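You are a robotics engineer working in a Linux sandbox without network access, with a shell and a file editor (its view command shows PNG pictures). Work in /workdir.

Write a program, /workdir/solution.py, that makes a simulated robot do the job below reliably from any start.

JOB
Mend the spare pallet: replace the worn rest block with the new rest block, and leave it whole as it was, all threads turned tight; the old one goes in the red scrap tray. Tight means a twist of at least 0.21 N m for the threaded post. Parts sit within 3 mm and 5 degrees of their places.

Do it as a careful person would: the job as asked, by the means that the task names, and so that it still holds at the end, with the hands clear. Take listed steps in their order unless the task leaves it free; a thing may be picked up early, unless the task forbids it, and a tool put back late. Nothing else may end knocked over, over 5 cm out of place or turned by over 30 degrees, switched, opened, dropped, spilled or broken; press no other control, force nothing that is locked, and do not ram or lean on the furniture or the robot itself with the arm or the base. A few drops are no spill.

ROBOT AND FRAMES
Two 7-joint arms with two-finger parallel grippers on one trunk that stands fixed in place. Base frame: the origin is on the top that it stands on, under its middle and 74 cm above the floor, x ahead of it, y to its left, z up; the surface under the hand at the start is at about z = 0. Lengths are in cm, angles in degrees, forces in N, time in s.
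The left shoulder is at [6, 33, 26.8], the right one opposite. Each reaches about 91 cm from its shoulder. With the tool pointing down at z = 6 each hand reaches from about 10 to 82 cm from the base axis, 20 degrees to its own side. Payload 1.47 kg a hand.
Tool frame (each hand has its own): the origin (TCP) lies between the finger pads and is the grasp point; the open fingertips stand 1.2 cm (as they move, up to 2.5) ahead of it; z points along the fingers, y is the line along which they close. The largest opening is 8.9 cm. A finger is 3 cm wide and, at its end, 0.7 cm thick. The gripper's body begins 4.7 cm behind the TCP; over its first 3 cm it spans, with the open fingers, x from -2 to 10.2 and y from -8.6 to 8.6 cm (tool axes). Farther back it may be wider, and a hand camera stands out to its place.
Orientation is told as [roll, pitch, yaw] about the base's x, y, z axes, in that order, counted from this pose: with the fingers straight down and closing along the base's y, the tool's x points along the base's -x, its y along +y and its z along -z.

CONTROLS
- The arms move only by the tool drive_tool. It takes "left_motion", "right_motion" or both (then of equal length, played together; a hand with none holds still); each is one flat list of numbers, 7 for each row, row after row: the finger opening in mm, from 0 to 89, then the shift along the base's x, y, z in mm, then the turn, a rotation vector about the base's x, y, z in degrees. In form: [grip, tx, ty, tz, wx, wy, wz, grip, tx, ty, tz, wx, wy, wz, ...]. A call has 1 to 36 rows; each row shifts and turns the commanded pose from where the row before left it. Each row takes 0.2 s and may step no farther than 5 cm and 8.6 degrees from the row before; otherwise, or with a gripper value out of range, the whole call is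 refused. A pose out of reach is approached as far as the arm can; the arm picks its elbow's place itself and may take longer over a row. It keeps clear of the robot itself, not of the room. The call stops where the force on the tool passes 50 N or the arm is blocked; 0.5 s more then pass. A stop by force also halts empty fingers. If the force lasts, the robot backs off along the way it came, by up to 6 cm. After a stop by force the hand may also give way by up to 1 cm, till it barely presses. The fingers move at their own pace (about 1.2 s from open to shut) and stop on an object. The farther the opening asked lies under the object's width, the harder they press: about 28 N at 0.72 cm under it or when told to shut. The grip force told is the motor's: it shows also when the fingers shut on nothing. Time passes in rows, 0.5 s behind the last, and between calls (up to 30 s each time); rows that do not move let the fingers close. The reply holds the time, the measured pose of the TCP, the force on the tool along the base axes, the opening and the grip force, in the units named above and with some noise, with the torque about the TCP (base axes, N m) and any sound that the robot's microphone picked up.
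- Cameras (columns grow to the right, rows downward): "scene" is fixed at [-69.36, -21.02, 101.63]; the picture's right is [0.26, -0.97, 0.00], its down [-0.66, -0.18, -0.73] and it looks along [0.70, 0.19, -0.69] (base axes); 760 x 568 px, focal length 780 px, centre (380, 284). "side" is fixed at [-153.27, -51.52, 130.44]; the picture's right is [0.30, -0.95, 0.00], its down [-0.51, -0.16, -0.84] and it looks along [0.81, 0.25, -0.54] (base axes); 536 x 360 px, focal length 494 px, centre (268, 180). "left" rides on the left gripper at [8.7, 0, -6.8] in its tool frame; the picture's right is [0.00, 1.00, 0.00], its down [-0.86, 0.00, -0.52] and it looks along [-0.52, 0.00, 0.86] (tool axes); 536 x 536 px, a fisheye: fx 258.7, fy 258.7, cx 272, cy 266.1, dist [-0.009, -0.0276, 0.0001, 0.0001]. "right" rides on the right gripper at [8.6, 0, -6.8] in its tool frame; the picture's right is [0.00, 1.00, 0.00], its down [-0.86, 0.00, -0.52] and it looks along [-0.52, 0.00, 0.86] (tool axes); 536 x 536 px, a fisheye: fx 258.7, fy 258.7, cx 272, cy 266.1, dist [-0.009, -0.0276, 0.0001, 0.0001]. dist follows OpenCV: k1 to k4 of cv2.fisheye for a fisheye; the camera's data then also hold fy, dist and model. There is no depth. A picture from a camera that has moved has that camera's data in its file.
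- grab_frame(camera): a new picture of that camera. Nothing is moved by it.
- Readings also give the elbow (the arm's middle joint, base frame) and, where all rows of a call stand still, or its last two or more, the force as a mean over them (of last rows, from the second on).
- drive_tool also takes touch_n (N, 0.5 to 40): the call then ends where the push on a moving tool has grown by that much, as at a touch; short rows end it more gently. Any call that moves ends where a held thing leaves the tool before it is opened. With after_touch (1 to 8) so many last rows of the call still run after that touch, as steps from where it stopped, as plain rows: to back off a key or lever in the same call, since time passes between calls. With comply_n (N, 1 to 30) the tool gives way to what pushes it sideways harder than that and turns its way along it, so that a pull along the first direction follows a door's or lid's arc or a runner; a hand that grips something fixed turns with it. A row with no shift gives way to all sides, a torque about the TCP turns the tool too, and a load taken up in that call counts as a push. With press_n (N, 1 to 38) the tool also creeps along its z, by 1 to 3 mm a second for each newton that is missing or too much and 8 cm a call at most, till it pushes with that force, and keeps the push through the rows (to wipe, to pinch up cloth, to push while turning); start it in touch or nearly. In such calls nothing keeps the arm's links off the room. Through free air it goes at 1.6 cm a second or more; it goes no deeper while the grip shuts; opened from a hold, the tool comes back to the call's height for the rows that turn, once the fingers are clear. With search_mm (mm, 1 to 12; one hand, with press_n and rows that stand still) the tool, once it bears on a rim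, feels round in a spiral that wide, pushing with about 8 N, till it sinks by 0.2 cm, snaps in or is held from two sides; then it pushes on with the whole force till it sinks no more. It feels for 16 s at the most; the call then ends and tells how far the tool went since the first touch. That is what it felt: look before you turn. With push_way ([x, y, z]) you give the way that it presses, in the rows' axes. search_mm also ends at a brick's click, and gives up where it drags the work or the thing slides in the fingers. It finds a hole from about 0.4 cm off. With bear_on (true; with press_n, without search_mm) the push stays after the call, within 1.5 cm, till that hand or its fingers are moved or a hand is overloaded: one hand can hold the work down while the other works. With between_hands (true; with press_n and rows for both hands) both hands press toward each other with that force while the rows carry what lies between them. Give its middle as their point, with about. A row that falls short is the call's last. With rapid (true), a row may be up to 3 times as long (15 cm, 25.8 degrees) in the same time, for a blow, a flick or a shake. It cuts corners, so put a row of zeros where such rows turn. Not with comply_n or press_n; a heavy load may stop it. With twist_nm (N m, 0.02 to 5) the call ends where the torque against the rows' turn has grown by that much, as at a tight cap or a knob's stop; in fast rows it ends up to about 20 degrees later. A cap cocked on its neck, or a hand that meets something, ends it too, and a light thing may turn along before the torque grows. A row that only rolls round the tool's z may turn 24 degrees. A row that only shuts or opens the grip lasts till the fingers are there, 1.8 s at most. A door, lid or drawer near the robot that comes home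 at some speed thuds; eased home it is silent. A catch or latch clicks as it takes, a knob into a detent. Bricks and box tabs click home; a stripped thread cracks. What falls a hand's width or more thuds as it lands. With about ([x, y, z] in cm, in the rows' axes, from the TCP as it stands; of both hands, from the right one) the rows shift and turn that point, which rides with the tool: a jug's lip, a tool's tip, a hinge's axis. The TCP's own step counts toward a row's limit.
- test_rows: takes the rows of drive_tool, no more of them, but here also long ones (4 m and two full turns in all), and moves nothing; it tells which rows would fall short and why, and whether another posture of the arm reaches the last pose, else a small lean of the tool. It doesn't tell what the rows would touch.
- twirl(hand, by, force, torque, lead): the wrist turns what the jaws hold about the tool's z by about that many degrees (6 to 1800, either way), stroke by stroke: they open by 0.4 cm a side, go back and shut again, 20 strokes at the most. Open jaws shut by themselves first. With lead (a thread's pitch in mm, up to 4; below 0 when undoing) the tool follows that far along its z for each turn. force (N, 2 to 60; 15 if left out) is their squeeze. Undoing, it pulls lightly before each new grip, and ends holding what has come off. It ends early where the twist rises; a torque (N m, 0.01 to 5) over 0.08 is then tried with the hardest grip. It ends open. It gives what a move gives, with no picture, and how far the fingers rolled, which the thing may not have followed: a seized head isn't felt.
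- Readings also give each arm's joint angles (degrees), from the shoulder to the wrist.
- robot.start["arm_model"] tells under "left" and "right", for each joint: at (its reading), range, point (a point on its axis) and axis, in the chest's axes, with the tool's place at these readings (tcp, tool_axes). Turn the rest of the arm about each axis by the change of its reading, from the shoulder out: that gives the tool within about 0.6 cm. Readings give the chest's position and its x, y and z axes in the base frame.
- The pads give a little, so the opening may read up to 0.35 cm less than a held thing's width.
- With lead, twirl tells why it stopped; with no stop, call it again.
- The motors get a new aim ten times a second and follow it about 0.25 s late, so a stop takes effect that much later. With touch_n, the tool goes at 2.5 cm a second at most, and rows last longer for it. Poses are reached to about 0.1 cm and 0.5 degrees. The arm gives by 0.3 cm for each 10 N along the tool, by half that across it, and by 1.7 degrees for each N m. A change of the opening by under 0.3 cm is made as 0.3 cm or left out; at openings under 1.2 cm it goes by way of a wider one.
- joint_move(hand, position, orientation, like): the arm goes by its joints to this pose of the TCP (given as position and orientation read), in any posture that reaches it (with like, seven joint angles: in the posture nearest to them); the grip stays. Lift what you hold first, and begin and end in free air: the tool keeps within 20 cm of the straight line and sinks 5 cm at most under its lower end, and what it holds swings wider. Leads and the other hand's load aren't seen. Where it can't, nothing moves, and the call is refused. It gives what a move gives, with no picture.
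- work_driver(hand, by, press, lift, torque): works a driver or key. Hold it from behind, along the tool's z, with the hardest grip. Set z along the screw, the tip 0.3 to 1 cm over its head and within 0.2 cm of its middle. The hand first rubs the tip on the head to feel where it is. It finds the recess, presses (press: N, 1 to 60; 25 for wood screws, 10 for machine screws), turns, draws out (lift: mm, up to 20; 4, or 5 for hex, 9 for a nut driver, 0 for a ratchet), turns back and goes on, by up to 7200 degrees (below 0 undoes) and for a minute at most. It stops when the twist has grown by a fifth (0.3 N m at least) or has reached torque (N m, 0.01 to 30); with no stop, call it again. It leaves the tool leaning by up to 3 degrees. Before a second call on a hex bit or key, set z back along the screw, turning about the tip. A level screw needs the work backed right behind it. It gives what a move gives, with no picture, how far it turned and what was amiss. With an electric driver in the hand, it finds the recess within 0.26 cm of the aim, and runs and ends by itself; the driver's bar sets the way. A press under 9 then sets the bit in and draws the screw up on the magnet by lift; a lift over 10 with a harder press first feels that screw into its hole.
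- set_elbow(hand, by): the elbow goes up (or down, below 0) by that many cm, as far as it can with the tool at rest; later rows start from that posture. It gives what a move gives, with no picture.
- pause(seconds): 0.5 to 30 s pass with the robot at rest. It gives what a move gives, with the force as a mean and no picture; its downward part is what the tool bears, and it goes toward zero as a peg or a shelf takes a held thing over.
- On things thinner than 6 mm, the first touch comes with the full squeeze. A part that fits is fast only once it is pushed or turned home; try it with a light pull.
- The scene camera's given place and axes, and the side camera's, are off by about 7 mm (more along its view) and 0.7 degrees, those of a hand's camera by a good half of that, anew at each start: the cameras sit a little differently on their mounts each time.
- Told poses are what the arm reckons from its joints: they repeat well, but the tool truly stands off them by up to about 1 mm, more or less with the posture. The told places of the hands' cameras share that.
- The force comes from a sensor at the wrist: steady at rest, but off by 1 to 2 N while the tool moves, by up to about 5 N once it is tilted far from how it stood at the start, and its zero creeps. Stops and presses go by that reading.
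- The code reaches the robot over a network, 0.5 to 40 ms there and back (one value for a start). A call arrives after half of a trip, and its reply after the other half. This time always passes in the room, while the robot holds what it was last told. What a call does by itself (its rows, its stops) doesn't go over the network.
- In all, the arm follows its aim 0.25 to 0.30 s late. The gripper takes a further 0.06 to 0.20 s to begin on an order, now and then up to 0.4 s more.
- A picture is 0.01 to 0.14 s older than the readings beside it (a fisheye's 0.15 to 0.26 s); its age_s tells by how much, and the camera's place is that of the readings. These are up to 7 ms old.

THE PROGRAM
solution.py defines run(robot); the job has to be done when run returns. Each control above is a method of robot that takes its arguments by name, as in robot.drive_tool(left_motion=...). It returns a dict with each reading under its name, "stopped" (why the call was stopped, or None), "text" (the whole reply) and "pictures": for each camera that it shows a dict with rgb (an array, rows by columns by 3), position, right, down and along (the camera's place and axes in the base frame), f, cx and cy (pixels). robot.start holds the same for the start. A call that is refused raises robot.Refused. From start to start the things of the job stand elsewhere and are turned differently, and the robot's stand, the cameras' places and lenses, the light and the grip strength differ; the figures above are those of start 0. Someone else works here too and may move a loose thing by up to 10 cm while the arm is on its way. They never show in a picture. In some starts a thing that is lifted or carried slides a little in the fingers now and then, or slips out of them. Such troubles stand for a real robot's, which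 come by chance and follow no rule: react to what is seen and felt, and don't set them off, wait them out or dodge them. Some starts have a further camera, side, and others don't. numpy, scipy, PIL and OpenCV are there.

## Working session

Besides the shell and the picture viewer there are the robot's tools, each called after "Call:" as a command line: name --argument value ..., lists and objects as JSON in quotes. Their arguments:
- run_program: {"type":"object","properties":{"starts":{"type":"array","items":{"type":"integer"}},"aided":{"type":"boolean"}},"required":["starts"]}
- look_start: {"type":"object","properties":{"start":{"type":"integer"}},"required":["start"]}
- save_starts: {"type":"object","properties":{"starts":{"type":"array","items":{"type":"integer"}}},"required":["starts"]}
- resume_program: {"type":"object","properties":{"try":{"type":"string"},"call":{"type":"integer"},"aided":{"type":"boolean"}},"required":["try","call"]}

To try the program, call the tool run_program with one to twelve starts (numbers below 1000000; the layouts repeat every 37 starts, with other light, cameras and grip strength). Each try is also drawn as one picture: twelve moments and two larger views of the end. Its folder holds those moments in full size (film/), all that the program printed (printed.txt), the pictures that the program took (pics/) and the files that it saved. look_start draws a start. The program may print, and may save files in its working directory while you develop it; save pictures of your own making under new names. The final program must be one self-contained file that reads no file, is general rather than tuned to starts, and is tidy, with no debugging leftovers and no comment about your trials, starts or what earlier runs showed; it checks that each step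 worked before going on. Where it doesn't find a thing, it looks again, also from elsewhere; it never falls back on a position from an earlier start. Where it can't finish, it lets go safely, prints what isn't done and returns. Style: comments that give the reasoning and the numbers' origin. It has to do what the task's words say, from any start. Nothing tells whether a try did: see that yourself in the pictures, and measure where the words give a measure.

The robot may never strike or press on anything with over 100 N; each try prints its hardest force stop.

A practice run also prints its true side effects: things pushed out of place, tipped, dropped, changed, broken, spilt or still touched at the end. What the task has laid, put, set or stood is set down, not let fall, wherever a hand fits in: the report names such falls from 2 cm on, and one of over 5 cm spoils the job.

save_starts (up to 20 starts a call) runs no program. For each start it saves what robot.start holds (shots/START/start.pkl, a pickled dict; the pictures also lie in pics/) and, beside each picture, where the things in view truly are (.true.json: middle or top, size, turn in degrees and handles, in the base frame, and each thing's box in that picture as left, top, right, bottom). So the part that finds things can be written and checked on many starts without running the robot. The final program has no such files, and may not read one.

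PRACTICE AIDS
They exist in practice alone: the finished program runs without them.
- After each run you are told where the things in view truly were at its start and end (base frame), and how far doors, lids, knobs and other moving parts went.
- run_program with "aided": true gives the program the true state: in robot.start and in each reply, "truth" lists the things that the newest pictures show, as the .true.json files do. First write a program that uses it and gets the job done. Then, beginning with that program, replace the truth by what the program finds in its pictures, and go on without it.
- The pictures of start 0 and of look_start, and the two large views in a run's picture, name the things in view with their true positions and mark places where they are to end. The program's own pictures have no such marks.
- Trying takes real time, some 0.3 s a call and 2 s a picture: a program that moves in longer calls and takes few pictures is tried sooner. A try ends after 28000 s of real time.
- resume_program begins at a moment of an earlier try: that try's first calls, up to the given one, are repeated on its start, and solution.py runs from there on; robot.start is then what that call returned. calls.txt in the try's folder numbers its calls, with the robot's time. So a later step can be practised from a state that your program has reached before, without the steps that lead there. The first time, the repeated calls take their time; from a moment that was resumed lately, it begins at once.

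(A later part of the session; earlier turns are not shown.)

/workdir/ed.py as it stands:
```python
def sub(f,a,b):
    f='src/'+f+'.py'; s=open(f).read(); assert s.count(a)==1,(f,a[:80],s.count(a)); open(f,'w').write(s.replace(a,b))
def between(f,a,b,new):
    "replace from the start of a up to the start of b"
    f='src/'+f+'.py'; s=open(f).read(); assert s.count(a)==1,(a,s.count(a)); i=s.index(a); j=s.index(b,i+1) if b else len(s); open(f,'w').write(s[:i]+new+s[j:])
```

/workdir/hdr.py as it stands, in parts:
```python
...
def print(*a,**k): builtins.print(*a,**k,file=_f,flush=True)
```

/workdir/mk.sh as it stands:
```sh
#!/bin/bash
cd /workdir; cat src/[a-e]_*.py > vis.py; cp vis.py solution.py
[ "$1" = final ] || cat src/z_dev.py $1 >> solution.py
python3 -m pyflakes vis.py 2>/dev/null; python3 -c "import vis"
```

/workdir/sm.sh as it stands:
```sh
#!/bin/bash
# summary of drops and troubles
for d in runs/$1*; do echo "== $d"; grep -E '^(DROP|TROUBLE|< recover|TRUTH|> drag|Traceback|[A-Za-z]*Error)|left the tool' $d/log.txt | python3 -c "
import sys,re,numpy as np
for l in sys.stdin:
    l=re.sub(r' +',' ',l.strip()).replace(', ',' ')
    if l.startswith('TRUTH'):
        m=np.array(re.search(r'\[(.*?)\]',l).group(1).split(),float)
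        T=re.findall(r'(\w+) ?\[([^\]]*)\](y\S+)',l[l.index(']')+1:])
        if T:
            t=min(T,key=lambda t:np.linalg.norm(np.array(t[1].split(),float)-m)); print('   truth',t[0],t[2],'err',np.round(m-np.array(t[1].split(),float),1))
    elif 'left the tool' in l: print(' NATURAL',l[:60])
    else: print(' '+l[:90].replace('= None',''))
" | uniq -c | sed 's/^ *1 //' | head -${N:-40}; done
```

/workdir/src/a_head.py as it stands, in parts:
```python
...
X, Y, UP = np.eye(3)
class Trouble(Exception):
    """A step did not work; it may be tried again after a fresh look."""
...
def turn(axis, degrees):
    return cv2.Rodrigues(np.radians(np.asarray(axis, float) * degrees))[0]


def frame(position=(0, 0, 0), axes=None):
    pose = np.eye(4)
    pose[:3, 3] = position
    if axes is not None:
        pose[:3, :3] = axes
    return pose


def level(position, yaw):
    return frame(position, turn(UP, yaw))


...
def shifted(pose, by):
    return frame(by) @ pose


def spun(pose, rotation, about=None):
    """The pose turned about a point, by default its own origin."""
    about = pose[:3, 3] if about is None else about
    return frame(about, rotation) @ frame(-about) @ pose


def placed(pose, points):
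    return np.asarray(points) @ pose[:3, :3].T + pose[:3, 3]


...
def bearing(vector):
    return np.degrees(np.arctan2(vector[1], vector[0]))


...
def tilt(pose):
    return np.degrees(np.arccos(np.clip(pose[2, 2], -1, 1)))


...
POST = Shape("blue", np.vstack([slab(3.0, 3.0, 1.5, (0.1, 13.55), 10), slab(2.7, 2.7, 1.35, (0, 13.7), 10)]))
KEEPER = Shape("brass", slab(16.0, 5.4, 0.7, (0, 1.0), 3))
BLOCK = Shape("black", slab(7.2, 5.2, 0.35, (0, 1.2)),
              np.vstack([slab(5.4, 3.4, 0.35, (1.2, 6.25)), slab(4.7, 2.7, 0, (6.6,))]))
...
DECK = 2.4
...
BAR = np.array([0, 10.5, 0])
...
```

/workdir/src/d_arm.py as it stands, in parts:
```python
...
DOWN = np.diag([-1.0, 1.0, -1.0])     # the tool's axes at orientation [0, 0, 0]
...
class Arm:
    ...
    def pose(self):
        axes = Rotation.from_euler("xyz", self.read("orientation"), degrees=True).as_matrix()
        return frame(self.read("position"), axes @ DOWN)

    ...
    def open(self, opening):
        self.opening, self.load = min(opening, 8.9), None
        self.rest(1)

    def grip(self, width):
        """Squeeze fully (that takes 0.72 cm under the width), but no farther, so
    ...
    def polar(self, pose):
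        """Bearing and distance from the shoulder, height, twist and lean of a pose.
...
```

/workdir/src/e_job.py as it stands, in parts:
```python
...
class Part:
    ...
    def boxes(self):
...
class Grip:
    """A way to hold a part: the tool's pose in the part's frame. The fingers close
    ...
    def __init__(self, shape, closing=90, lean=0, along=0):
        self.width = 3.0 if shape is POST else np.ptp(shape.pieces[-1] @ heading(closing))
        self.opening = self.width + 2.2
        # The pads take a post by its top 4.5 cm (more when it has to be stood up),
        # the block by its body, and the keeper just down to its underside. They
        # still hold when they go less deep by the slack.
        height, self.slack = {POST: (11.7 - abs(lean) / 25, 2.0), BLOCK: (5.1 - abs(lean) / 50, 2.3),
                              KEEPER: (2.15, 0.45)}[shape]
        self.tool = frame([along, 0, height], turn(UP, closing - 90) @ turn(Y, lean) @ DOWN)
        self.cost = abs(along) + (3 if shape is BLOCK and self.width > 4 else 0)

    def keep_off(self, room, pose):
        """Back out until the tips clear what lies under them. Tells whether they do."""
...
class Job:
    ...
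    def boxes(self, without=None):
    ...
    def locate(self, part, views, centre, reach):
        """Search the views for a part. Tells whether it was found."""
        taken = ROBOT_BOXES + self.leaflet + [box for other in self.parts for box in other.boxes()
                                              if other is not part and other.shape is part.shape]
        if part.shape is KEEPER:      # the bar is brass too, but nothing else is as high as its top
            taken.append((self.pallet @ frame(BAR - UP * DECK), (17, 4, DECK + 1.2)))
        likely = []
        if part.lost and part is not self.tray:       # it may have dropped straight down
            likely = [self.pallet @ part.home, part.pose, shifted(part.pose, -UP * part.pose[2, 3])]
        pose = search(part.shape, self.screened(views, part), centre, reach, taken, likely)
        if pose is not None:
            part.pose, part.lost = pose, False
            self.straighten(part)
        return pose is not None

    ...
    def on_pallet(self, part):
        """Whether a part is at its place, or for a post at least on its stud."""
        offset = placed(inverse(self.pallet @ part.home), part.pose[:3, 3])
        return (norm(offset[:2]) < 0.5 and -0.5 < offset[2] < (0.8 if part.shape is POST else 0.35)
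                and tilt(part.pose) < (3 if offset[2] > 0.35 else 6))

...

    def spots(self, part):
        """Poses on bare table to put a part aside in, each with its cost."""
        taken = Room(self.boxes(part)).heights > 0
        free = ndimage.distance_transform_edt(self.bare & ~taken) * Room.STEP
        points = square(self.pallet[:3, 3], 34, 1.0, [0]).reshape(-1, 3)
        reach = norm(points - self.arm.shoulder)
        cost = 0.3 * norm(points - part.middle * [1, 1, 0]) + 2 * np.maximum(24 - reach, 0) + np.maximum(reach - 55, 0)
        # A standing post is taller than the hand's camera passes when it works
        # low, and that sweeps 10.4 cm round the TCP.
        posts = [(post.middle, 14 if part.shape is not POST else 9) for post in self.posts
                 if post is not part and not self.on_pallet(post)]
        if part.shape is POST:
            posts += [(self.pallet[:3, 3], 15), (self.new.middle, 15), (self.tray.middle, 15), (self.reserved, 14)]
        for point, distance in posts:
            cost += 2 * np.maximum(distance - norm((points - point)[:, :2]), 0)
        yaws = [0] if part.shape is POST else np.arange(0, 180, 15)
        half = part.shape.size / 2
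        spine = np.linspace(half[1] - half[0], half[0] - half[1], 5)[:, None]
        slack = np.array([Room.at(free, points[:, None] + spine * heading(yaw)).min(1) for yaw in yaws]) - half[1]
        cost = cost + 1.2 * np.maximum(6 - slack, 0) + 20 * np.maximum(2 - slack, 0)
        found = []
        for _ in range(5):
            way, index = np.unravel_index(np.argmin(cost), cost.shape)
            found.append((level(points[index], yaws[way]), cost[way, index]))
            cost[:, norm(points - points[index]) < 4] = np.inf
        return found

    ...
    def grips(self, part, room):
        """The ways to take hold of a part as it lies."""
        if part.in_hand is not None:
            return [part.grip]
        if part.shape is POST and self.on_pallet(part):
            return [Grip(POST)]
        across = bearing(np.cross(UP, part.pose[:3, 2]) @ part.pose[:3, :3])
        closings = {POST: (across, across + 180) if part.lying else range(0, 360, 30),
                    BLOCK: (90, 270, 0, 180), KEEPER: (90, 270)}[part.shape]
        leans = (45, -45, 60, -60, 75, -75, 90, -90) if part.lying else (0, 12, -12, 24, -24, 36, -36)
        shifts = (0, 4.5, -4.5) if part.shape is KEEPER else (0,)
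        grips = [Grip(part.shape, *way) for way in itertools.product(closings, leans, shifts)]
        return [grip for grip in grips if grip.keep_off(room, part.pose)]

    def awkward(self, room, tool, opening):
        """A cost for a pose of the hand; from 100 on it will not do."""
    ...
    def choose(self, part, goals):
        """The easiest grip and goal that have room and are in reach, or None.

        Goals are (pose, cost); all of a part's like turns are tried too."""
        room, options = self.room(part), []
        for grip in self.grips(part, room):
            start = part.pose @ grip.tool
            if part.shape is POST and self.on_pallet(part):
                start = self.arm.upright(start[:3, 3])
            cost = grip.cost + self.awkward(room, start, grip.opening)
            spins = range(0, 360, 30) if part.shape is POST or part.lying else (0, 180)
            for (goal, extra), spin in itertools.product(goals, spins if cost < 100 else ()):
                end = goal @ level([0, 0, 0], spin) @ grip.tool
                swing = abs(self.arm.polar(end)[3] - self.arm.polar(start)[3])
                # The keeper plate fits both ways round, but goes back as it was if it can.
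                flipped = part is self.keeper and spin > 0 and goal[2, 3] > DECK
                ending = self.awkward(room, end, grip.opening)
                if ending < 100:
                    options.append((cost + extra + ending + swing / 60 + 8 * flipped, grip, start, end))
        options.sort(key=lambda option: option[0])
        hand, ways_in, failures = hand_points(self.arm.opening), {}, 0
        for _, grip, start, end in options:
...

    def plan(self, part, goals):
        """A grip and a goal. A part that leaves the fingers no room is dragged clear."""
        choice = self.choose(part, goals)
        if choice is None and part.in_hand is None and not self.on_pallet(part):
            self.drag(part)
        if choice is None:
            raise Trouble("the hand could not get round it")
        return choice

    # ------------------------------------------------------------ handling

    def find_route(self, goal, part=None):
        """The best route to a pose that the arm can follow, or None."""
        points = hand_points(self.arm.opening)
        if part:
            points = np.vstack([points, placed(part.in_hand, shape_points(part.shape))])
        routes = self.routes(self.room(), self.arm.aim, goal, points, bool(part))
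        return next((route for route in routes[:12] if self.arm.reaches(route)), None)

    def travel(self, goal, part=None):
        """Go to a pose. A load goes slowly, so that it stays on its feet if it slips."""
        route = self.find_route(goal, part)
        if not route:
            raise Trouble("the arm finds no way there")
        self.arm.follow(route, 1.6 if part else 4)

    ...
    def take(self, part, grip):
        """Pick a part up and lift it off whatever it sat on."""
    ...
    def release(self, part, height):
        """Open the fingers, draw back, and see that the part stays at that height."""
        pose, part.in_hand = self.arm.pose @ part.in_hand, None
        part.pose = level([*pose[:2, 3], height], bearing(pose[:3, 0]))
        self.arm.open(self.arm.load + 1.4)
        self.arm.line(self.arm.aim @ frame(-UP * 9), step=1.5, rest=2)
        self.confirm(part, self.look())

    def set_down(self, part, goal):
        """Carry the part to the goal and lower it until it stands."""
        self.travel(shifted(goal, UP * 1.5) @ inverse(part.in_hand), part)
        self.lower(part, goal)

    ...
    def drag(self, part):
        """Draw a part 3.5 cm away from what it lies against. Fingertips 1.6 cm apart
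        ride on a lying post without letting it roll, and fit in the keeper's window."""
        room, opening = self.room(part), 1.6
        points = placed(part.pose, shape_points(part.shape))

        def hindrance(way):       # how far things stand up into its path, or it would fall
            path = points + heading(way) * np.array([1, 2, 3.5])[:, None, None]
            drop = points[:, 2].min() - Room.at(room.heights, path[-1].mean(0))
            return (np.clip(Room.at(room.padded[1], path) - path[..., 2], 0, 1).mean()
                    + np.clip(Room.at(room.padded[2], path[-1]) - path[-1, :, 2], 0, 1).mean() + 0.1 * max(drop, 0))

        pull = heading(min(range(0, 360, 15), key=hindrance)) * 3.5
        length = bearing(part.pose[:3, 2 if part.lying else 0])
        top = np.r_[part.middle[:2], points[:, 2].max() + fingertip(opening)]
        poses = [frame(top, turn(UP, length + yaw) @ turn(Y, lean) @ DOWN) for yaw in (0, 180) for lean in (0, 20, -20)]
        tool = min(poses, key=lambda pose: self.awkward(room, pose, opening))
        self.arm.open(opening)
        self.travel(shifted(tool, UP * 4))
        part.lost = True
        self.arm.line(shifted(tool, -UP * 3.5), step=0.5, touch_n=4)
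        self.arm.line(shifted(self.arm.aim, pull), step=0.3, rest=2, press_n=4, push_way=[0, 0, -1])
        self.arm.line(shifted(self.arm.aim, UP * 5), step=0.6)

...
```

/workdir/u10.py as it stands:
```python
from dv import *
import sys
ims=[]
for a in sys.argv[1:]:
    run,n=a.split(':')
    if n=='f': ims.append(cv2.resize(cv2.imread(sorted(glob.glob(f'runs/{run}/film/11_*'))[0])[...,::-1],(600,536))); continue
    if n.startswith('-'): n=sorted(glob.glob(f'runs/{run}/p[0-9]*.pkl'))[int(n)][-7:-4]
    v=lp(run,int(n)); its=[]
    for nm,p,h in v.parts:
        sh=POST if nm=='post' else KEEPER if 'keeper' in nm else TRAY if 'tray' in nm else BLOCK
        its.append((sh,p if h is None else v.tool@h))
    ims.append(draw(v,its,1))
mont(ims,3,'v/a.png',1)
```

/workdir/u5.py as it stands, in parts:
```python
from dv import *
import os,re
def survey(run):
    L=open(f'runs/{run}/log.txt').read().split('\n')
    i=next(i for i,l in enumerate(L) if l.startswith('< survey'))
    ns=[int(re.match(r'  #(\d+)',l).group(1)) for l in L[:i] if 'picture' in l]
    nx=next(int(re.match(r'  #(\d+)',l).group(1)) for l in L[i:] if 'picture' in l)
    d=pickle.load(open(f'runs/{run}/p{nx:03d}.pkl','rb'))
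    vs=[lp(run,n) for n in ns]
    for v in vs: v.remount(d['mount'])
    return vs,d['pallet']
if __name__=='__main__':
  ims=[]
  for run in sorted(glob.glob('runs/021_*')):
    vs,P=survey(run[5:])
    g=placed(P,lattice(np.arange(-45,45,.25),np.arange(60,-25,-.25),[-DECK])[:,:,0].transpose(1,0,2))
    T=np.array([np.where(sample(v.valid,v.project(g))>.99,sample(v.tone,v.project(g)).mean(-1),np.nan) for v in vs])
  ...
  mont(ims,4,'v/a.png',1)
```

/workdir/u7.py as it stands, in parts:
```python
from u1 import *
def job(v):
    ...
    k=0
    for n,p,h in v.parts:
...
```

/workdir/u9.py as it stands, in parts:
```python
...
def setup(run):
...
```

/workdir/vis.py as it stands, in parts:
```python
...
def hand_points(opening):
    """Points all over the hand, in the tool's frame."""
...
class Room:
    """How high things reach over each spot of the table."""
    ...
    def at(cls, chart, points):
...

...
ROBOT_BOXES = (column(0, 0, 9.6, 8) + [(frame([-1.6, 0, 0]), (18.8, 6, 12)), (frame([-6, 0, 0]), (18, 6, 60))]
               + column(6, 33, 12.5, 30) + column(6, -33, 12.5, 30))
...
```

```bash
cd /workdir && python3 - <<'E'
from ed import *
sub('e_job','''        taken = ROBOT_BOXES + self.leaflet + [box for other in self.parts for box in other.boxes()
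                                              if other is not part and other.shape is part.shape]
        if part.shape is KEEPER:      # the bar is brass too, but nothing else is as high as its top
            taken.append((self.pallet @ frame(BAR - UP * DECK), (17, 4, DECK + 1.2)))
        likely = []
        if part.lost and part is not self.tray:       # it may have dropped straight down
            likely = [self.pallet @ part.home, part.pose, shifted(part.pose, -UP * part.pose[2, 3])]
''','''        taken, likely = self.boxes(part), []
        if part.lost and part is not self.tray:
            # It may have dropped back home or straight down, or lie on anything.
            # Only what has its colour is ruled out: its twin, or the brass bar.
            likely = [self.pallet @ part.home, part.pose, shifted(part.pose, -UP * part.pose[2, 3])]
            taken = ROBOT_BOXES + self.leaflet + [box for other in self.parts for box in other.boxes()
                                                  if other is not part and other.shape is part.shape]
            if part.shape is KEEPER:
                taken.append((self.pallet @ frame(BAR - UP * DECK), (17, 4, DECK + 1.2)))
''')
sub('e_job','''        self.tool = frame([along, 0, height], turn(UP, closing - 90) @ turn(Y, lean) @ DOWN)
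''','''        place = UP * height + along * (UP if shape is POST else X)
        self.tool = frame(place, turn(UP, closing - 90) @ turn(Y, lean) @ DOWN)
''')
sub('e_job','''        shifts = (0, 4.5, -4.5) if part.shape is KEEPER else (0,)
''','''        shifts = (0, 4.5, -4.5) if part.shape is KEEPER or part.shape is POST and part.lying else (0,)
''')
sub('e_job','''    def spots(self, part):
        """Poses on bare table to put a part aside in, each with its cost."""
''','''    def spots(self, part, lying=False):
        """Poses on bare table to put a part aside in, each with its cost."""
''')
sub('e_job','''        yaws = [0] if part.shape is POST else np.arange(0, 180, 15)
        half = part.shape.size / 2
''','''        yaws = [0] if part.shape is POST and not lying else np.arange(0, 180, 15)
        way_up, half = np.eye(4), part.shape.size / 2
        if lying:         # along x, with the same side on top as now
            along = turn(UP, -bearing(part.pose[:3, 2])) @ part.pose[:3, :3]
            way_up, half = frame([-half[2], 0, half[0]], turn(Y, 90 - tilt(part.pose)) @ along), half[::-1]
''')
sub('e_job','found.append((level(points[index], yaws[way]), cost[way, index]))','found.append((level(points[index], yaws[way]) @ way_up, cost[way, index]))')
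sub('e_job','''            spins = range(0, 360, 30) if part.shape is POST or part.lying else (0, 180)
            for (goal, extra), spin in itertools.product(goals, spins if cost < 100 else ()):
                end = goal @ level([0, 0, 0], spin) @ grip.tool
''','''            stands_any_way = (part.shape is POST or part.lying) and tilt(goals[0][0]) < 1
            spins = range(0, 360, 30 if stands_any_way else 180)
            for (goal, extra), spin in itertools.product(goals, spins if cost < 100 else ()):
                end = spun(goal, turn(UP, spin), placed(goal, part.shape.middle)) @ grip.tool
''')
between('e_job','    def plan(','    # ------------------------------------------------------------ handling','''    def plan(self, part, goals):
        """A grip and a goal. A part in a corner is first brought into the open."""
        choice = self.choose(part, goals)
        if choice:
            return choice
        if part.in_hand is None and not self.on_pallet(part):
            choice = part.shape is POST and part.lying and self.choose(part, self.spots(part, lying=True))
            if choice:
                self.take(part, choice[0])
                self.set_down(part, choice[1])
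            else:
                self.drag(part)
        raise Trouble("the hand could not get round it")

''')
sub('e_job','''        part.pose = level([*pose[:2, 3], height], bearing(pose[:3, 0]))
        self.arm.open(self.arm.load''','''        part.pose = pose if tilt(pose) > 40 else level([*pose[:2, 3], height], bearing(pose[:3, 0]))
        self.arm.open(self.arm.load''')
sub('e_job','''        poses = [frame(top, turn(UP, length + yaw) @ turn(Y, lean) @ DOWN) for yaw in (0, 180) for lean in (0, 20, -20)]
        tool = min(poses, key=lambda pose: self.awkward(room, pose, opening))
        self.arm.open(opening)
        self.travel(shifted(tool, UP * 4))
''','''        poses = [frame(top, turn(UP, length + yaw) @ turn(Y, lean) @ DOWN)
                 for yaw in (0, 180) for lean in (0, 20, -20, 35, -35)]
        poses.sort(key=lambda pose: self.awkward(room, pose, opening))
        self.arm.open(opening)
        tool = next((pose for pose in poses if self.find_route(shifted(pose, UP * 4))), poses[0])
        self.travel(shifted(tool, UP * 4))
''')
E
./mk.sh; cat > u15.py <<'E'
from u9 import *
j=setup('023_start29')
j.reserved=j.spots(j.keeper)[0][0][:3,3]
v=lp('023_start29',int(sorted(glob.glob('runs/023_start29/p[0-9]*.pkl'))[-1][-7:-4]))
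for q,(n,p,h) in zip(j.parts,v.parts): q.pose=p
q=[p for p in j.posts if p.lying][0]; print(F(q.pose))
t=time.time(); print(j.choose(q,j.spots(q)),time.time()-t)
sp=j.spots(q,lying=True); print([(F(a),round(c)) for a,c in sp])
t=time.time(); c=j.choose(q,sp); print(c and (F(q.pose@c[0].tool),F(c[1]),F(c[1]@c[0].tool),c[0].tool[:3,3]),time.time()-t)
E
python3 u15.py
```

```text
[13.54 20.18  1.4 ]y61.8t89.9
None 0.03026270866394043
[('[28.15 -3.22  1.5 ]y-20.3t90.0', 11), ('[31.15 -0.22  1.5 ]y-20.3t90.0', 12), ('[26.57 -8.31  1.5 ]y-5.3t90.0', 12), ('[-10.43   6.69   1.5 ]y-5.3t90.0', 13), ('[35.15  2.78  1.5 ]y-20.3t90.0', 13)]
None 0.01871323585510254
```

```bash
cd /workdir && cat >> u15.py <<'E'
room=j.room(q); print(F(j.new.pose),q.middle)
across = bearing(np.cross(UP, q.pose[:3, 2]) @ q.pose[:3, :3])
for c in (across,across+180):
  for l in (90,-90,60,-60):
    for a in (0,4.5,-4.5,-6.5):
        g=Grip(POST,c,l,a); T=q.pose@g.tool
        if T[2,2]>0: continue
        ok=g.keep_off(room,q.pose); T=q.pose@g.tool; P=placed(T,hand_points(g.opening)); r=Room.at(room.heights,P)-P[:,2]
        print(round(c),l,a,ok,T[:3,3],round(j.awkward(room,T,g.opening)),round(j.arm.polar(T)[3]),hand_points(g.opening)[np.argmax(r)],round(r.max(),1))
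E
python3 u15.py
```

```text
[13.54 20.18  1.4 ]y61.8t89.9
None 0.03538107872009277
[('[28.15 -3.22  1.5 ]y-20.3t90.0', 11), ('[31.15 -0.22  1.5 ]y-20.3t90.0', 12), ('[26.57 -8.31  1.5 ]y-5.3t90.0', 12), ('[-10.43   6.69   1.5 ]y-5.3t90.0', 13), ('[35.15  2.78  1.5 ]y-20.3t90.0', 13)]
None 0.01974964141845703
[ 5.68 14.95  0.  ]y74.2t0.0 [10.31 14.14  1.41]
-90 -90 0 False [ 9.72 13.05  9.26] 6 141 [ 1.5  -3.4   2.25] -0.4
-90 -90 4.5 False [7.59 9.07 3.86] 108 148 [ 1.8 -5.6 -2. ] 0.7
-90 -90 -4.5 False [11.84 17.01  5.06] 14 132 [1.5  3.4  2.25] -0.4
-90 -90 -6.5 False [12.79 18.77  5.06] 15 126 [0.5  3.4  2.25] -0.4
-90 -60 0 False [6.91 7.79 9.67] 111 150 [-4.5  -2.75 -8.  ] 45.6
-90 -60 4.5 True [6.58 7.18 3.07] 112 151 [-4.5 -5.5 -8. ] 52.2
-90 -60 -4.5 False [10.17 13.88  5.47] 109 140 [ -4.5   -2.75 -21.33] 38.3
-90 -60 -6.5 False [11.11 15.65  5.47] 108 135 [ -4.5   -2.75 -24.  ] 36.0
90 90 0 False [ 9.72 13.05  9.26] 3 -39 [-1.5   3.4   2.25] -0.4
90 90 4.5 False [7.59 9.07 3.86] 100 -32 [ 7.84  1.8  -5.  ] 51.1
90 90 -4.5 False [11.84 17.01  5.06] 10 -48 [-1.5  -3.4   2.25] -0.4
90 90 -6.5 False [12.79 18.77  5.06] 6 -54 [-0.5  -3.4   2.25] -0.4
90 60 0 False [6.91 7.79 9.67] 103 -30 [10.4 -1.8 -5. ] 51.2
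90 60 4.5 True [6.58 7.18 3.07] 103 -29 [10.4  0.6 -5. ] 57.8
90 60 -4.5 False [10.17 13.88  5.47] 103 -40 [10.4   1.8  -8.75] 52.1
90 60 -6.5 False [11.11 15.65  5.47] 103 -45 [  4.5    2.75 -24.  ] 36.0
```

```bash
cd /workdir && python3 - <<'E'
from ed import *
sub('e_job','''        self.opening = self.width + 2.2
''','''        self.opening = self.width + (2.2 if abs(lean) < 40 else 1.4)      # what has fallen lies near things
''')
sub('e_job','''        shifts = (0, 4.5, -4.5) if part.shape is KEEPER or part.shape is POST and part.lying else (0,)
''','''        shifts = {POST: (0, 2, -2, 4, -4, -6) if part.lying else (0,), BLOCK: (0,), KEEPER: (0, 4.5, -4.5)}[part.shape]
''')
E
./mk.sh; sed -i 's/for a in (0,4.5,-4.5,-6.5)/for a in (0,2,4,-2,-4,-6)/; s/(90,-90,60,-60)/(90,-90)/' u15.py; python3 u15.py
```

```text
[13.54 20.18  1.4 ]y61.8t89.9
None 0.03769493103027344
[('[28.15 -3.22  1.5 ]y-20.3t90.0', 11), ('[31.15 -0.22  1.5 ]y-20.3t90.0', 12), ('[26.57 -8.31  1.5 ]y-5.3t90.0', 12), ('[-10.43   6.69   1.5 ]y-5.3t90.0', 13), ('[35.15  2.78  1.5 ]y-20.3t90.0', 13)]
None 0.023090124130249023
[ 5.68 14.95  0.  ]y74.2t0.0 [10.31 14.14  1.41]
-90 -90 0 False [ 9.72 13.05  9.26] 6 141 [ 0.5  -3.    2.37] -0.3
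-90 -90 2 False [ 8.78 11.29  9.26] 7 145 [ 1.5  -3.    2.37] -0.3
-90 -90 4 False [7.83 9.52 9.26] 9 147 [ 1.5  -2.2   2.37] -0.3
-90 -90 -2 False [10.67 14.81  9.26] 5 137 [-1.5  -3.    2.37] -0.3
-90 -90 -4 False [11.61 16.57  5.06] 14 133 [1.5  3.   2.37] -0.3
-90 -90 -6 False [12.55 18.33  5.06] 9 128 [-0.5   3.    2.37] -0.3
90 90 0 False [ 9.72 13.05  9.26] 3 -39 [-0.5   3.    2.37] -0.3
90 90 2 False [ 8.78 11.29  9.26] 100 -35 [10.4  1.8 -5. ] 45.7
90 90 4 False [7.83 9.52 9.26] 100 -33 [ 9.12  0.6  -5.  ] 45.7
90 90 -2 False [10.67 14.81  9.26] 2 -43 [1.5  3.   2.37] -0.3
90 90 -4 False [11.61 16.57  5.06] 10 -47 [-1.5  -3.    2.37] -0.3
90 90 -6 False [12.55 18.33  5.06] 6 -52 [ 0.5  -3.    2.37] -0.3
```

Call:
run_program --starts '[20,24,27,32,33,35,36,62]' --aided true

```text
start 20: the program ran to its end; ended at 643 s after 422 calls; force stops 0; side effects: none; picture: runs/024_start20/film.png
truly, at the start (base frame, cm): new rest block middle [21.9, -47.7, 3.3], turned -143.0 degrees; keeper plate middle [27.0, -29.6, 4.1], turned -45.0 degrees; threaded post middle [22.8, -25.3, 11.5], turned -45.0 degrees; threaded post middle [31.3, -33.8, 11.5], turned -45.0 degrees; worn rest block middle [27.0, -29.6, 5.7], turned -45.0 degrees; red scrap tray top [60.4, -40.9, 0.4], turned -82.0 degrees; leaflet middle [45.4, -1.3, 13.3], turned -28.0 degrees; scrap tray middle [60.4, -40.9, 2.5], turned -82.0 degrees; spare pallet middle [30.7, -25.8, 3.0], turned -45.0 degrees
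truly, at the end (base frame, cm): new rest block middle [27.0, -29.5, 5.7], turned -45.0 degrees; keeper plate middle [27.0, -29.6, 4.1], turned -45.0 degrees; threaded post middle [22.7, -25.3, 11.4], turned -72.0 degrees; threaded post middle [31.2, -33.8, 11.4], turned -144.0 degrees; worn rest block middle [60.4, -41.0, 3.7], turned 8.0 degrees; red scrap tray top [60.4, -40.9, 0.4], turned -82.0 degrees; spare pallet middle [30.7, -25.8, 3.0], turned -45.0 degrees; post stand middle [8.4, -13.7, 1.5], turned -63.0 degrees; leaflet middle [45.4, -1.3, 13.3], turned -28.0 degrees; scrap tray middle [60.4, -40.9, 2.5], turned -82.0 degrees
The pallet is mended.

start 24: the program ran to its end; ended at 684 s after 448 calls; force stops 0; side effects: none; picture: runs/024_start24/film.png
truly, at the start (base frame, cm): new rest block middle [27.2, -51.3, 3.3], turned 23.0 degrees; keeper plate middle [27.0, -29.6, 4.1], turned -45.0 degrees; threaded post middle [22.8, -25.3, 11.5], turned -45.0 degrees; threaded post middle [31.3, -33.8, 11.5], turned -45.0 degrees; worn rest block middle [27.0, -29.6, 5.7], turned -45.0 degrees; red scrap tray top [59.4, -42.8, 0.4], turned -37.0 degrees; scrap tray middle [59.4, -42.8, 2.5], turned -37.0 degrees; leaflet middle [55.0, -0.3, 13.3], turned -51.0 degrees; spare pallet middle [30.7, -25.8, 3.0], turned -45.0 degrees; post stand middle [12.8, -10.4, 1.5], turned -28.0 degrees
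truly, at the end (base frame, cm): new rest block middle [27.0, -29.6, 5.7], turned -45.0 degrees; keeper plate middle [27.0, -29.6, 4.1], turned -45.0 degrees; threaded post middle [22.8, -25.3, 11.4], turned -99.0 degrees; threaded post middle [31.2, -33.8, 11.4], turned -143.0 degrees; worn rest block middle [59.3, -42.7, 3.7], turned -97.0 degrees; red scrap tray top [59.4, -42.8, 0.4], turned -37.0 degrees; spare pallet middle [30.7, -25.9, 3.0], turned -45.0 degrees; post stand middle [12.8, -10.4, 1.5], turned -28.0 degrees; scrap tray middle [59.4, -42.8, 2.5], turned -37.0 degrees; leaflet middle [55.0, -0.3, 13.3], turned -51.0 degrees
The pallet is mended.

start 27: the program ran to its end; ended at 643 s after 422 calls; force stops 0; side effects: none; picture: runs/024_start27/film.png
truly, at the start (base frame, cm): new rest block middle [37.7, -54.5, 3.3], turned -160.0 degrees; keeper plate middle [27.0, -29.6, 4.1], turned -45.0 degrees; threaded post middle [22.8, -25.3, 11.5], turned -45.0 degrees; threaded post middle [31.3, -33.8, 11.5], turned -45.0 degrees; worn rest block middle [27.0, -29.6, 5.7], turned -45.0 degrees; red scrap tray top [54.6, -49.9, 0.4], turned -39.0 degrees; leaflet middle [43.9, -5.0, 13.3], turned -44.0 degrees; scrap tray middle [54.6, -49.9, 2.5], turned -39.0 degrees; spare pallet middle [30.7, -25.8, 3.0], turned -45.0 degrees; post stand middle [7.3, -12.5, 1.5], turned -55.0 degrees
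truly, at the end (base frame, cm): new rest block middle [27.0, -29.5, 5.7], turned 135.0 degrees; keeper plate middle [27.0, -29.5, 4.1], turned -45.0 degrees; threaded post middle [22.8, -25.3, 11.4], turned -98.0 degrees; threaded post middle [31.2, -33.8, 11.4], turned -138.0 degrees; worn rest block middle [54.6, -49.8, 3.7], turned 21.0 degrees; red scrap tray top [54.6, -49.9, 0.4], turned -39.0 degrees; spare pallet middle [30.7, -25.8, 3.0], turned -45.0 degrees; leaflet middle [43.9, -5.0, 13.3], turned -44.0 degrees; post stand middle [7.3, -12.5, 1.5], turned -55.0 degrees; scrap tray middle [54.6, -49.9, 2.5], turned -39.0 degrees
The pallet is mended.

start 32: the program ran to its end; ended at 673 s after 431 calls; force stops 0; side effects: none; picture: runs/024_start32/film.png
truly, at the start (base frame, cm): new rest block middle [24.5, -49.2, 3.3], turned -105.0 degrees; keeper plate middle [27.0, -29.6, 4.1], turned -45.0 degrees; threaded post middle [22.8, -25.3, 11.5], turned -45.0 degrees; threaded post middle [31.3, -33.8, 11.5], turned -45.0 degrees; worn rest block middle [27.0, -29.6, 5.7], turned -45.0 degrees; red scrap tray top [60.0, -40.1, 0.4], turned -62.0 degrees; leaflet middle [44.5, -1.6, 13.3], turned -29.0 degrees; spare pallet middle [30.7, -25.8, 3.0], turned -45.0 degrees; scrap tray middle [60.0, -40.1, 2.5], turned -62.0 degrees; post stand middle [12.1, -13.8, 1.5], turned -27.0 degrees
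truly, at the end (base frame, cm): new rest block middle [27.0, -29.5, 5.7], turned -45.0 degrees; keeper plate middle [27.0, -29.5, 4.1], turned -45.0 degrees; threaded post middle [22.8, -25.3, 11.4], turned -123.0 degrees; threaded post middle [31.2, -33.8, 11.4], turned -140.0 degrees; worn rest block middle [60.0, -40.2, 3.7], turned 27.0 degrees; red scrap tray top [60.0, -40.1, 0.4], turned -62.0 degrees; spare pallet middle [30.7, -25.8, 3.0], turned -45.0 degrees; post stand middle [12.1, -13.8, 1.5], turned -27.0 degrees; leaflet middle [44.5, -1.6, 13.3], turned -29.0 degrees; scrap tray middle [60.0, -40.1, 2.5], turned -62.0 degrees
The pallet is mended.

start 33: the program ran to its end; ended at 803 s after 543 calls; force stops 0; side effects: none; picture: runs/024_start33/film.png
truly, at the start (base frame, cm): new rest block middle [5.1, 12.3, 3.3], turned 163.0 degrees; keeper plate middle [27.0, 29.6, 4.1], turned -135.0 degrees; threaded post middle [31.3, 33.8, 11.5], turned -135.0 degrees; threaded post middle [22.8, 25.3, 11.5], turned -135.0 degrees; worn rest block middle [27.0, 29.6, 5.7], turned -135.0 degrees; red scrap tray top [17.9, -2.8, 0.4], turned -122.0 degrees; post stand middle [50.3, 45.2, 1.5], turned -157.0 degrees; spare pallet middle [30.7, 25.8, 3.0], turned -135.0 degrees
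truly, at the end (base frame, cm): new rest block middle [27.0, 29.5, 5.7], turned -135.0 degrees; keeper plate middle [27.0, 29.6, 4.1], turned -135.0 degrees; threaded post middle [31.3, 33.8, 11.4], turned -121.0 degrees; threaded post middle [22.8, 25.3, 11.4], turned -161.0 degrees; worn rest block middle [18.2, -2.8, 3.7], turned 148.0 degrees; red scrap tray top [17.9, -2.8, 0.4], turned -122.0 degrees; spare pallet middle [30.8, 25.8, 3.0], turned -135.0 degrees; post stand middle [50.3, 45.2, 1.5], turned -157.0 degrees; scrap tray middle [17.9, -2.8, 2.5], turned -122.0 degrees
Trouble to put the new block on: it is not where it was.
Trouble to put the new block on: it is not where it was.
The pallet is mended.

start 35: the program ran to its end; ended at 668 s after 424 calls; force stops 0; side effects: none; picture: runs/024_start35/film.png
truly, at the start (base frame, cm): new rest block middle [29.1, -47.4, 3.3], turned -58.0 degrees; keeper plate middle [27.0, -29.6, 4.1], turned -45.0 degrees; threaded post middle [22.8, -25.3, 11.5], turned -45.0 degrees; threaded post middle [31.3, -33.8, 11.5], turned -45.0 degrees; worn rest block middle [27.0, -29.6, 5.7], turned -45.0 degrees; red scrap tray top [50.1, -44.1, 0.4], turned -21.0 degrees; leaflet middle [55.2, -6.9, 13.3], turned -40.0 degrees; scrap tray middle [50.1, -44.1, 2.5], turned -21.0 degrees; spare pallet middle [30.7, -25.8, 3.0], turned -45.0 degrees; post stand middle [12.9, -8.4, 1.5], turned -73.0 degrees
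truly, at the end (base frame, cm): new rest block middle [27.0, -29.6, 5.7], turned -45.0 degrees; keeper plate middle [27.0, -29.5, 4.1], turned -45.0 degrees; threaded post middle [22.8, -25.3, 11.4], turned -101.0 degrees; threaded post middle [31.2, -33.8, 11.4], turned -140.0 degrees; worn rest block middle [50.0, -43.9, 3.7], turned -51.0 degrees; red scrap tray top [50.1, -44.1, 0.4], turned -21.0 degrees; spare pallet middle [30.7, -25.9, 3.0], turned -45.0 degrees; post stand middle [12.9, -8.4, 1.5], turned -73.0 degrees; scrap tray middle [50.1, -44.1, 2.5], turned -21.0 degrees; leaflet middle [55.2, -6.9, 13.3], turned -40.0 degrees
The pallet is mended.

start 36: the program ran to its end; ended at 763 s after 529 calls; force stops 0; side effects: none; picture: runs/024_start36/film.png
truly, at the start (base frame, cm): new rest block middle [11.0, 8.9, 3.3], turned -113.0 degrees; keeper plate middle [27.0, 22.5, 4.1], turned -135.0 degrees; threaded post middle [31.3, 26.7, 11.5], turned -135.0 degrees; threaded post middle [22.8, 18.2, 11.5], turned -135.0 degrees; worn rest block middle [27.0, 22.5, 5.7], turned -135.0 degrees; red scrap tray top [13.7, -9.7, 0.4], turned -142.0 degrees
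truly, at the end (base frame, cm): new rest block middle [26.9, 22.6, 5.7], turned -135.0 degrees; keeper plate middle [27.0, 22.6, 4.1], turned -135.0 degrees; threaded post middle [31.2, 26.8, 11.4], turned -143.0 degrees; threaded post middle [22.7, 18.4, 11.4], turned 179.0 degrees; worn rest block middle [13.5, -9.4, 3.7], turned 128.0 degrees; red scrap tray top [13.7, -9.7, 0.4], turned -142.0 degrees; spare pallet middle [30.6, 18.9, 3.0], turned -135.0 degrees; post stand middle [49.0, 29.4, 1.5], turned -139.0 degrees; leaflet middle [56.8, 0.1, 13.3], turned -146.0 degrees; scrap tray middle [13.7, -9.7, 2.5], turned -142.0 degrees
The pallet is mended.

start 62: the program ran to its end; ended at 715 s after 491 calls; force stops 0; side effects: none; picture: runs/024_start62/film.png
truly, at the start (base frame, cm): new rest block middle [3.7, 14.0, 3.3], turned 16.0 degrees; keeper plate middle [27.0, 29.6, 4.1], turned -135.0 degrees; threaded post middle [31.3, 33.8, 11.5], turned -135.0 degrees; threaded post middle [22.8, 25.3, 11.5], turned -135.0 degrees; worn rest block middle [27.0, 29.6, 5.7], turned -135.0 degrees; red scrap tray top [18.2, 0.6, 0.4], turned -131.0 degrees; post stand middle [42.4, 48.8, 1.5], turned -101.0 degrees; spare pallet middle [30.7, 25.8, 3.0], turned -135.0 degrees
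truly, at the end (base frame, cm): new rest block middle [27.0, 29.5, 5.7], turned -135.0 degrees; keeper plate middle [27.0, 29.6, 4.1], turned -135.0 degrees; threaded post middle [31.3, 33.8, 11.4], turned -122.0 degrees; threaded post middle [22.8, 25.3, 11.4], turned -162.0 degrees; worn rest block middle [18.2, 0.4, 3.7], turned 139.0 degrees; red scrap tray top [18.2, 0.6, 0.4], turned -131.0 degrees; spare pallet middle [30.7, 25.8, 3.0], turned -135.0 degrees; post stand middle [42.4, 48.8, 1.5], turned -101.0 degrees; scrap tray middle [18.2, 0.6, 2.5], turned -131.0 degrees; leaflet middle [60.6, 10.5, 13.3], turned -120.0 degrees
Trouble to put the new block on: it is not where it was.
The pallet is mended.
```

```bash
cd /workdir && N=24 ./sm.sh 024; for r in 024_start33 024_start62; do grep -v '^  #.*t[0-9]' runs/$r/log.txt | grep -v test_rows | sed -n '/put the new block/,/put the keeper/p' | cut -c1-160 | head -42; done
```

```text
== runs/024_start20
== runs/024_start24
== runs/024_start27
== runs/024_start32
== runs/024_start33
 TROUBLE it is not where it was
   truth new y166.0t0 err [ 0.1 -0.2  0. ]
 < recover <new block [ 7.11 20.33 0. ]y-14.3t0.0>  cpu5.1
 TROUBLE it is not where it was
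   truth new y166.0t0 err [ 0.1 -0.2  0. ]
 < recover <new block [ 7.14 20.33 0. ]y-14.4t0.0>  cpu2.0
== runs/024_start35
== runs/024_start36
== runs/024_start62
 TROUBLE it is not where it was
   truth new y16.0t0 err [-0.1 -0.1  0. ]
 < recover <new block [ 3.59 13.88 0. ]y15.8t0.0>  cpu2.5
> attempt put the new block on  <new block [ 5.11 12.34  0.  ]y162.6t0.0>
< choose <new block [ 5.11 12.34  0.  ]y162.6t0.0> = (<grip w3.4 [0.  0.  5.1] lean0 c0.0> [27.05 29.41  2.4 ]y-135.4t0.0)  
> take <new block [ 5.11 12.34  0.  ]y162.6t0.0> <grip w3.4 [0.  0.  5.1] lean0 c0.0>
  #168 picture
< confirm <new block [ 5.22 12.12  0.  ]y163.1t0.0> = 0.24  
  #171 picture
TROUBLE it is not where it was
!! confirm it is not where it was
!! take it is not where it was
> let_go
< let_go = None  
> recover <new block [ 5.22 12.12  0.  ]y163.1t0.0 LOST>
  #176 picture
  #179 picture
  #182 picture
< fit_pallet = [27.22 29.26  2.4 ]y-135.5t0.0  
< check_pallet = None pallet [27.05 29.41  2.4 ]y-135.4t0.0 
< search = None  cpu1.8
  #185 picture
  #188 picture
  #191 picture
< search = [ 7.11 20.33  0.  ]y-14.3t0.0  cpu2.6
< discover <new block [ 7.11 20.33  0.  ]y-14.3t0.0> = None  cpu2.6
TRUTH [ 7.11 20.33  3.3 ] new [7.0, 20.5, 3.3]y166.0t0 keep[25.0, 47.5, 0.5]y-120.0t0 thre[39.1, 52.6, 6.9]y-27.0t0 thre[41.2, 12.5, 6.9]y-87.0t0 worn[18.2, -2.
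< recover <new block [ 7.11 20.33  0.  ]y-14.3t0.0> = None  cpu5.1
< choose <new block [ 7.11 20.33  0.  ]y-14.3t0.0> = (<grip w3.4 [0.   0.   4.62] lean24 c0.0> [27.05 29.41  2.4 ]y44.6t0.0)  
> take <new block [ 7.11 20.33  0.  ]y-14.3t0.0> <grip w3.4 [0.   0.   4.62] lean24 c0.0>
  #197 picture
< confirm <new block [ 6.97 20.31  0.  ]y-14.4t0.0> = 0.14  
  #200 picture
TROUBLE it is not where it was
!! confirm it is not where it was
!! take it is not where it was
> let_go
< let_go = None  
> recover <new block [ 6.97 20.31  0.  ]y-14.4t0.0 LOST>
  #205 picture
  #208 picture
  #211 picture
< fit_pallet = [27.22 29.26  2.4 ]y-135.4t0.0  
< check_pallet = None pallet [27.05 29.41  2.4 ]y-135.4t0.0 
< search = [ 7.14 20.33  0.1 ]y-14.4t0.2  cpu1.7
> attempt put the new block on  <new block [ 3.65 13.92  0.  ]y15.7t0.0>
< choose <new block [ 3.65 13.92  0.  ]y15.7t0.0> = (<grip w3.4 [0.   0.   4.86] lean12 c0.0> [26.96 29.33  2.4 ]y-135.3t0.0)  
> take <new block [ 3.65 13.92  0.  ]y15.7t0.0> <grip w3.4 [0.   0.   4.86] lean12 c0.0>
  #165 picture
< confirm <new block [ 3.57 13.84  0.  ]y15.9t0.0> = 0.12  
  #168 picture
TROUBLE it is not where it was
!! confirm it is not where it was
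!! take it is not where it was
> let_go
< let_go = None  
> recover <new block [ 3.57 13.84  0.  ]y15.9t0.0 LOST>
  #173 picture
  #176 picture
  #179 picture
< fit_pallet = [26.97 29.25  2.4 ]y-135.3t0.0  
< check_pallet = None pallet [26.96 29.33  2.4 ]y-135.3t0.0 
< search = [ 3.59 13.88  0.  ]y15.8t0.0  cpu2.1
TRUTH [ 3.59 13.88  3.3 ] new [3.7, 14.0, 3.3]y16.0t0 keep[25.1, 48.5, 0.5]y-120.0t0 thre[51.1, 37.5, 6.9]y-57.0t0 thre[38.9, 9.3, 6.9]y-86.0t0 worn[18.2, 0.4, 
< recover <new block [ 3.59 13.88  0.  ]y15.8t0.0> = None  cpu2.5
< choose <new block [ 3.59 13.88  0.  ]y15.8t0.0> = (<grip w3.4 [0.  0.  5.1] lean0 c0.0> [26.96 29.33  2.4 ]y-135.3t0.0)  
> take <new block [ 3.59 13.88  0.  ]y15.8t0.0> <grip w3.4 [0.  0.  5.1] lean0 c0.0>
  #185 picture
< confirm <new block [ 3.61 13.86  0.  ]y16.0t0.0> = 0.02  
  #188 picture
< confirm <new block [ 3.57 13.9   0.  ]y15.5t0.0> = 0.06  
< take <new block [ 3.57 13.9   0.  ]y15.5t0.0 hand [-0.03  0.08  4.88]y-179.3t179.6> = None  
> fit_on <new block [ 3.57 13.9   0.  ]y15.5t0.0 hand [-0.03  0.08  4.88]y-179.3t179.6> [26.96 29.33  2.4 ]y-135.3t0.0
  #193 picture
< sight_load <new block [ 3.57 13.9   0.  ]y15.5t0.0 hand [-0.27  0.1   4.79]y-180.0t179.6> = view  
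< fit_pallet = [26.97 29.26  2.4 ]y-135.3t0.0  
< check_pallet = None pallet [26.96 29.33  2.4 ]y-135.3t0.0 
< fit_on <new block [ 3.57 13.9   0.  ]y15.5t0.0 hand [-0.27  0.1   4.79]y-180.0t179.6> = None  
> release <new block [ 3.57 13.9   0.  ]y15.5t0.0 hand [-0.27  0.1   4.79]y-180.0t179.6> 2.40
  #201 picture
< confirm <new block [26.95 29.28  2.4 ]y-135.5t0.0> = 0.03  
< release <new block [26.95 29.28  2.4 ]y-135.5t0.0> = None  
< attempt <new block [26.95 29.28  2.4 ]y-135.5t0.0> = None  cpu3.6
> attempt put the keeper plate back  <keeper plate [25.1  48.27  0.  ]y-120.6t0.0>
```

```bash
cd /workdir && python3 u10.py 024_start33:168 024_start33:171 024_start33:179 024_start33:200 024_start62:168 024_start62:188
```

```text
(no output)
```

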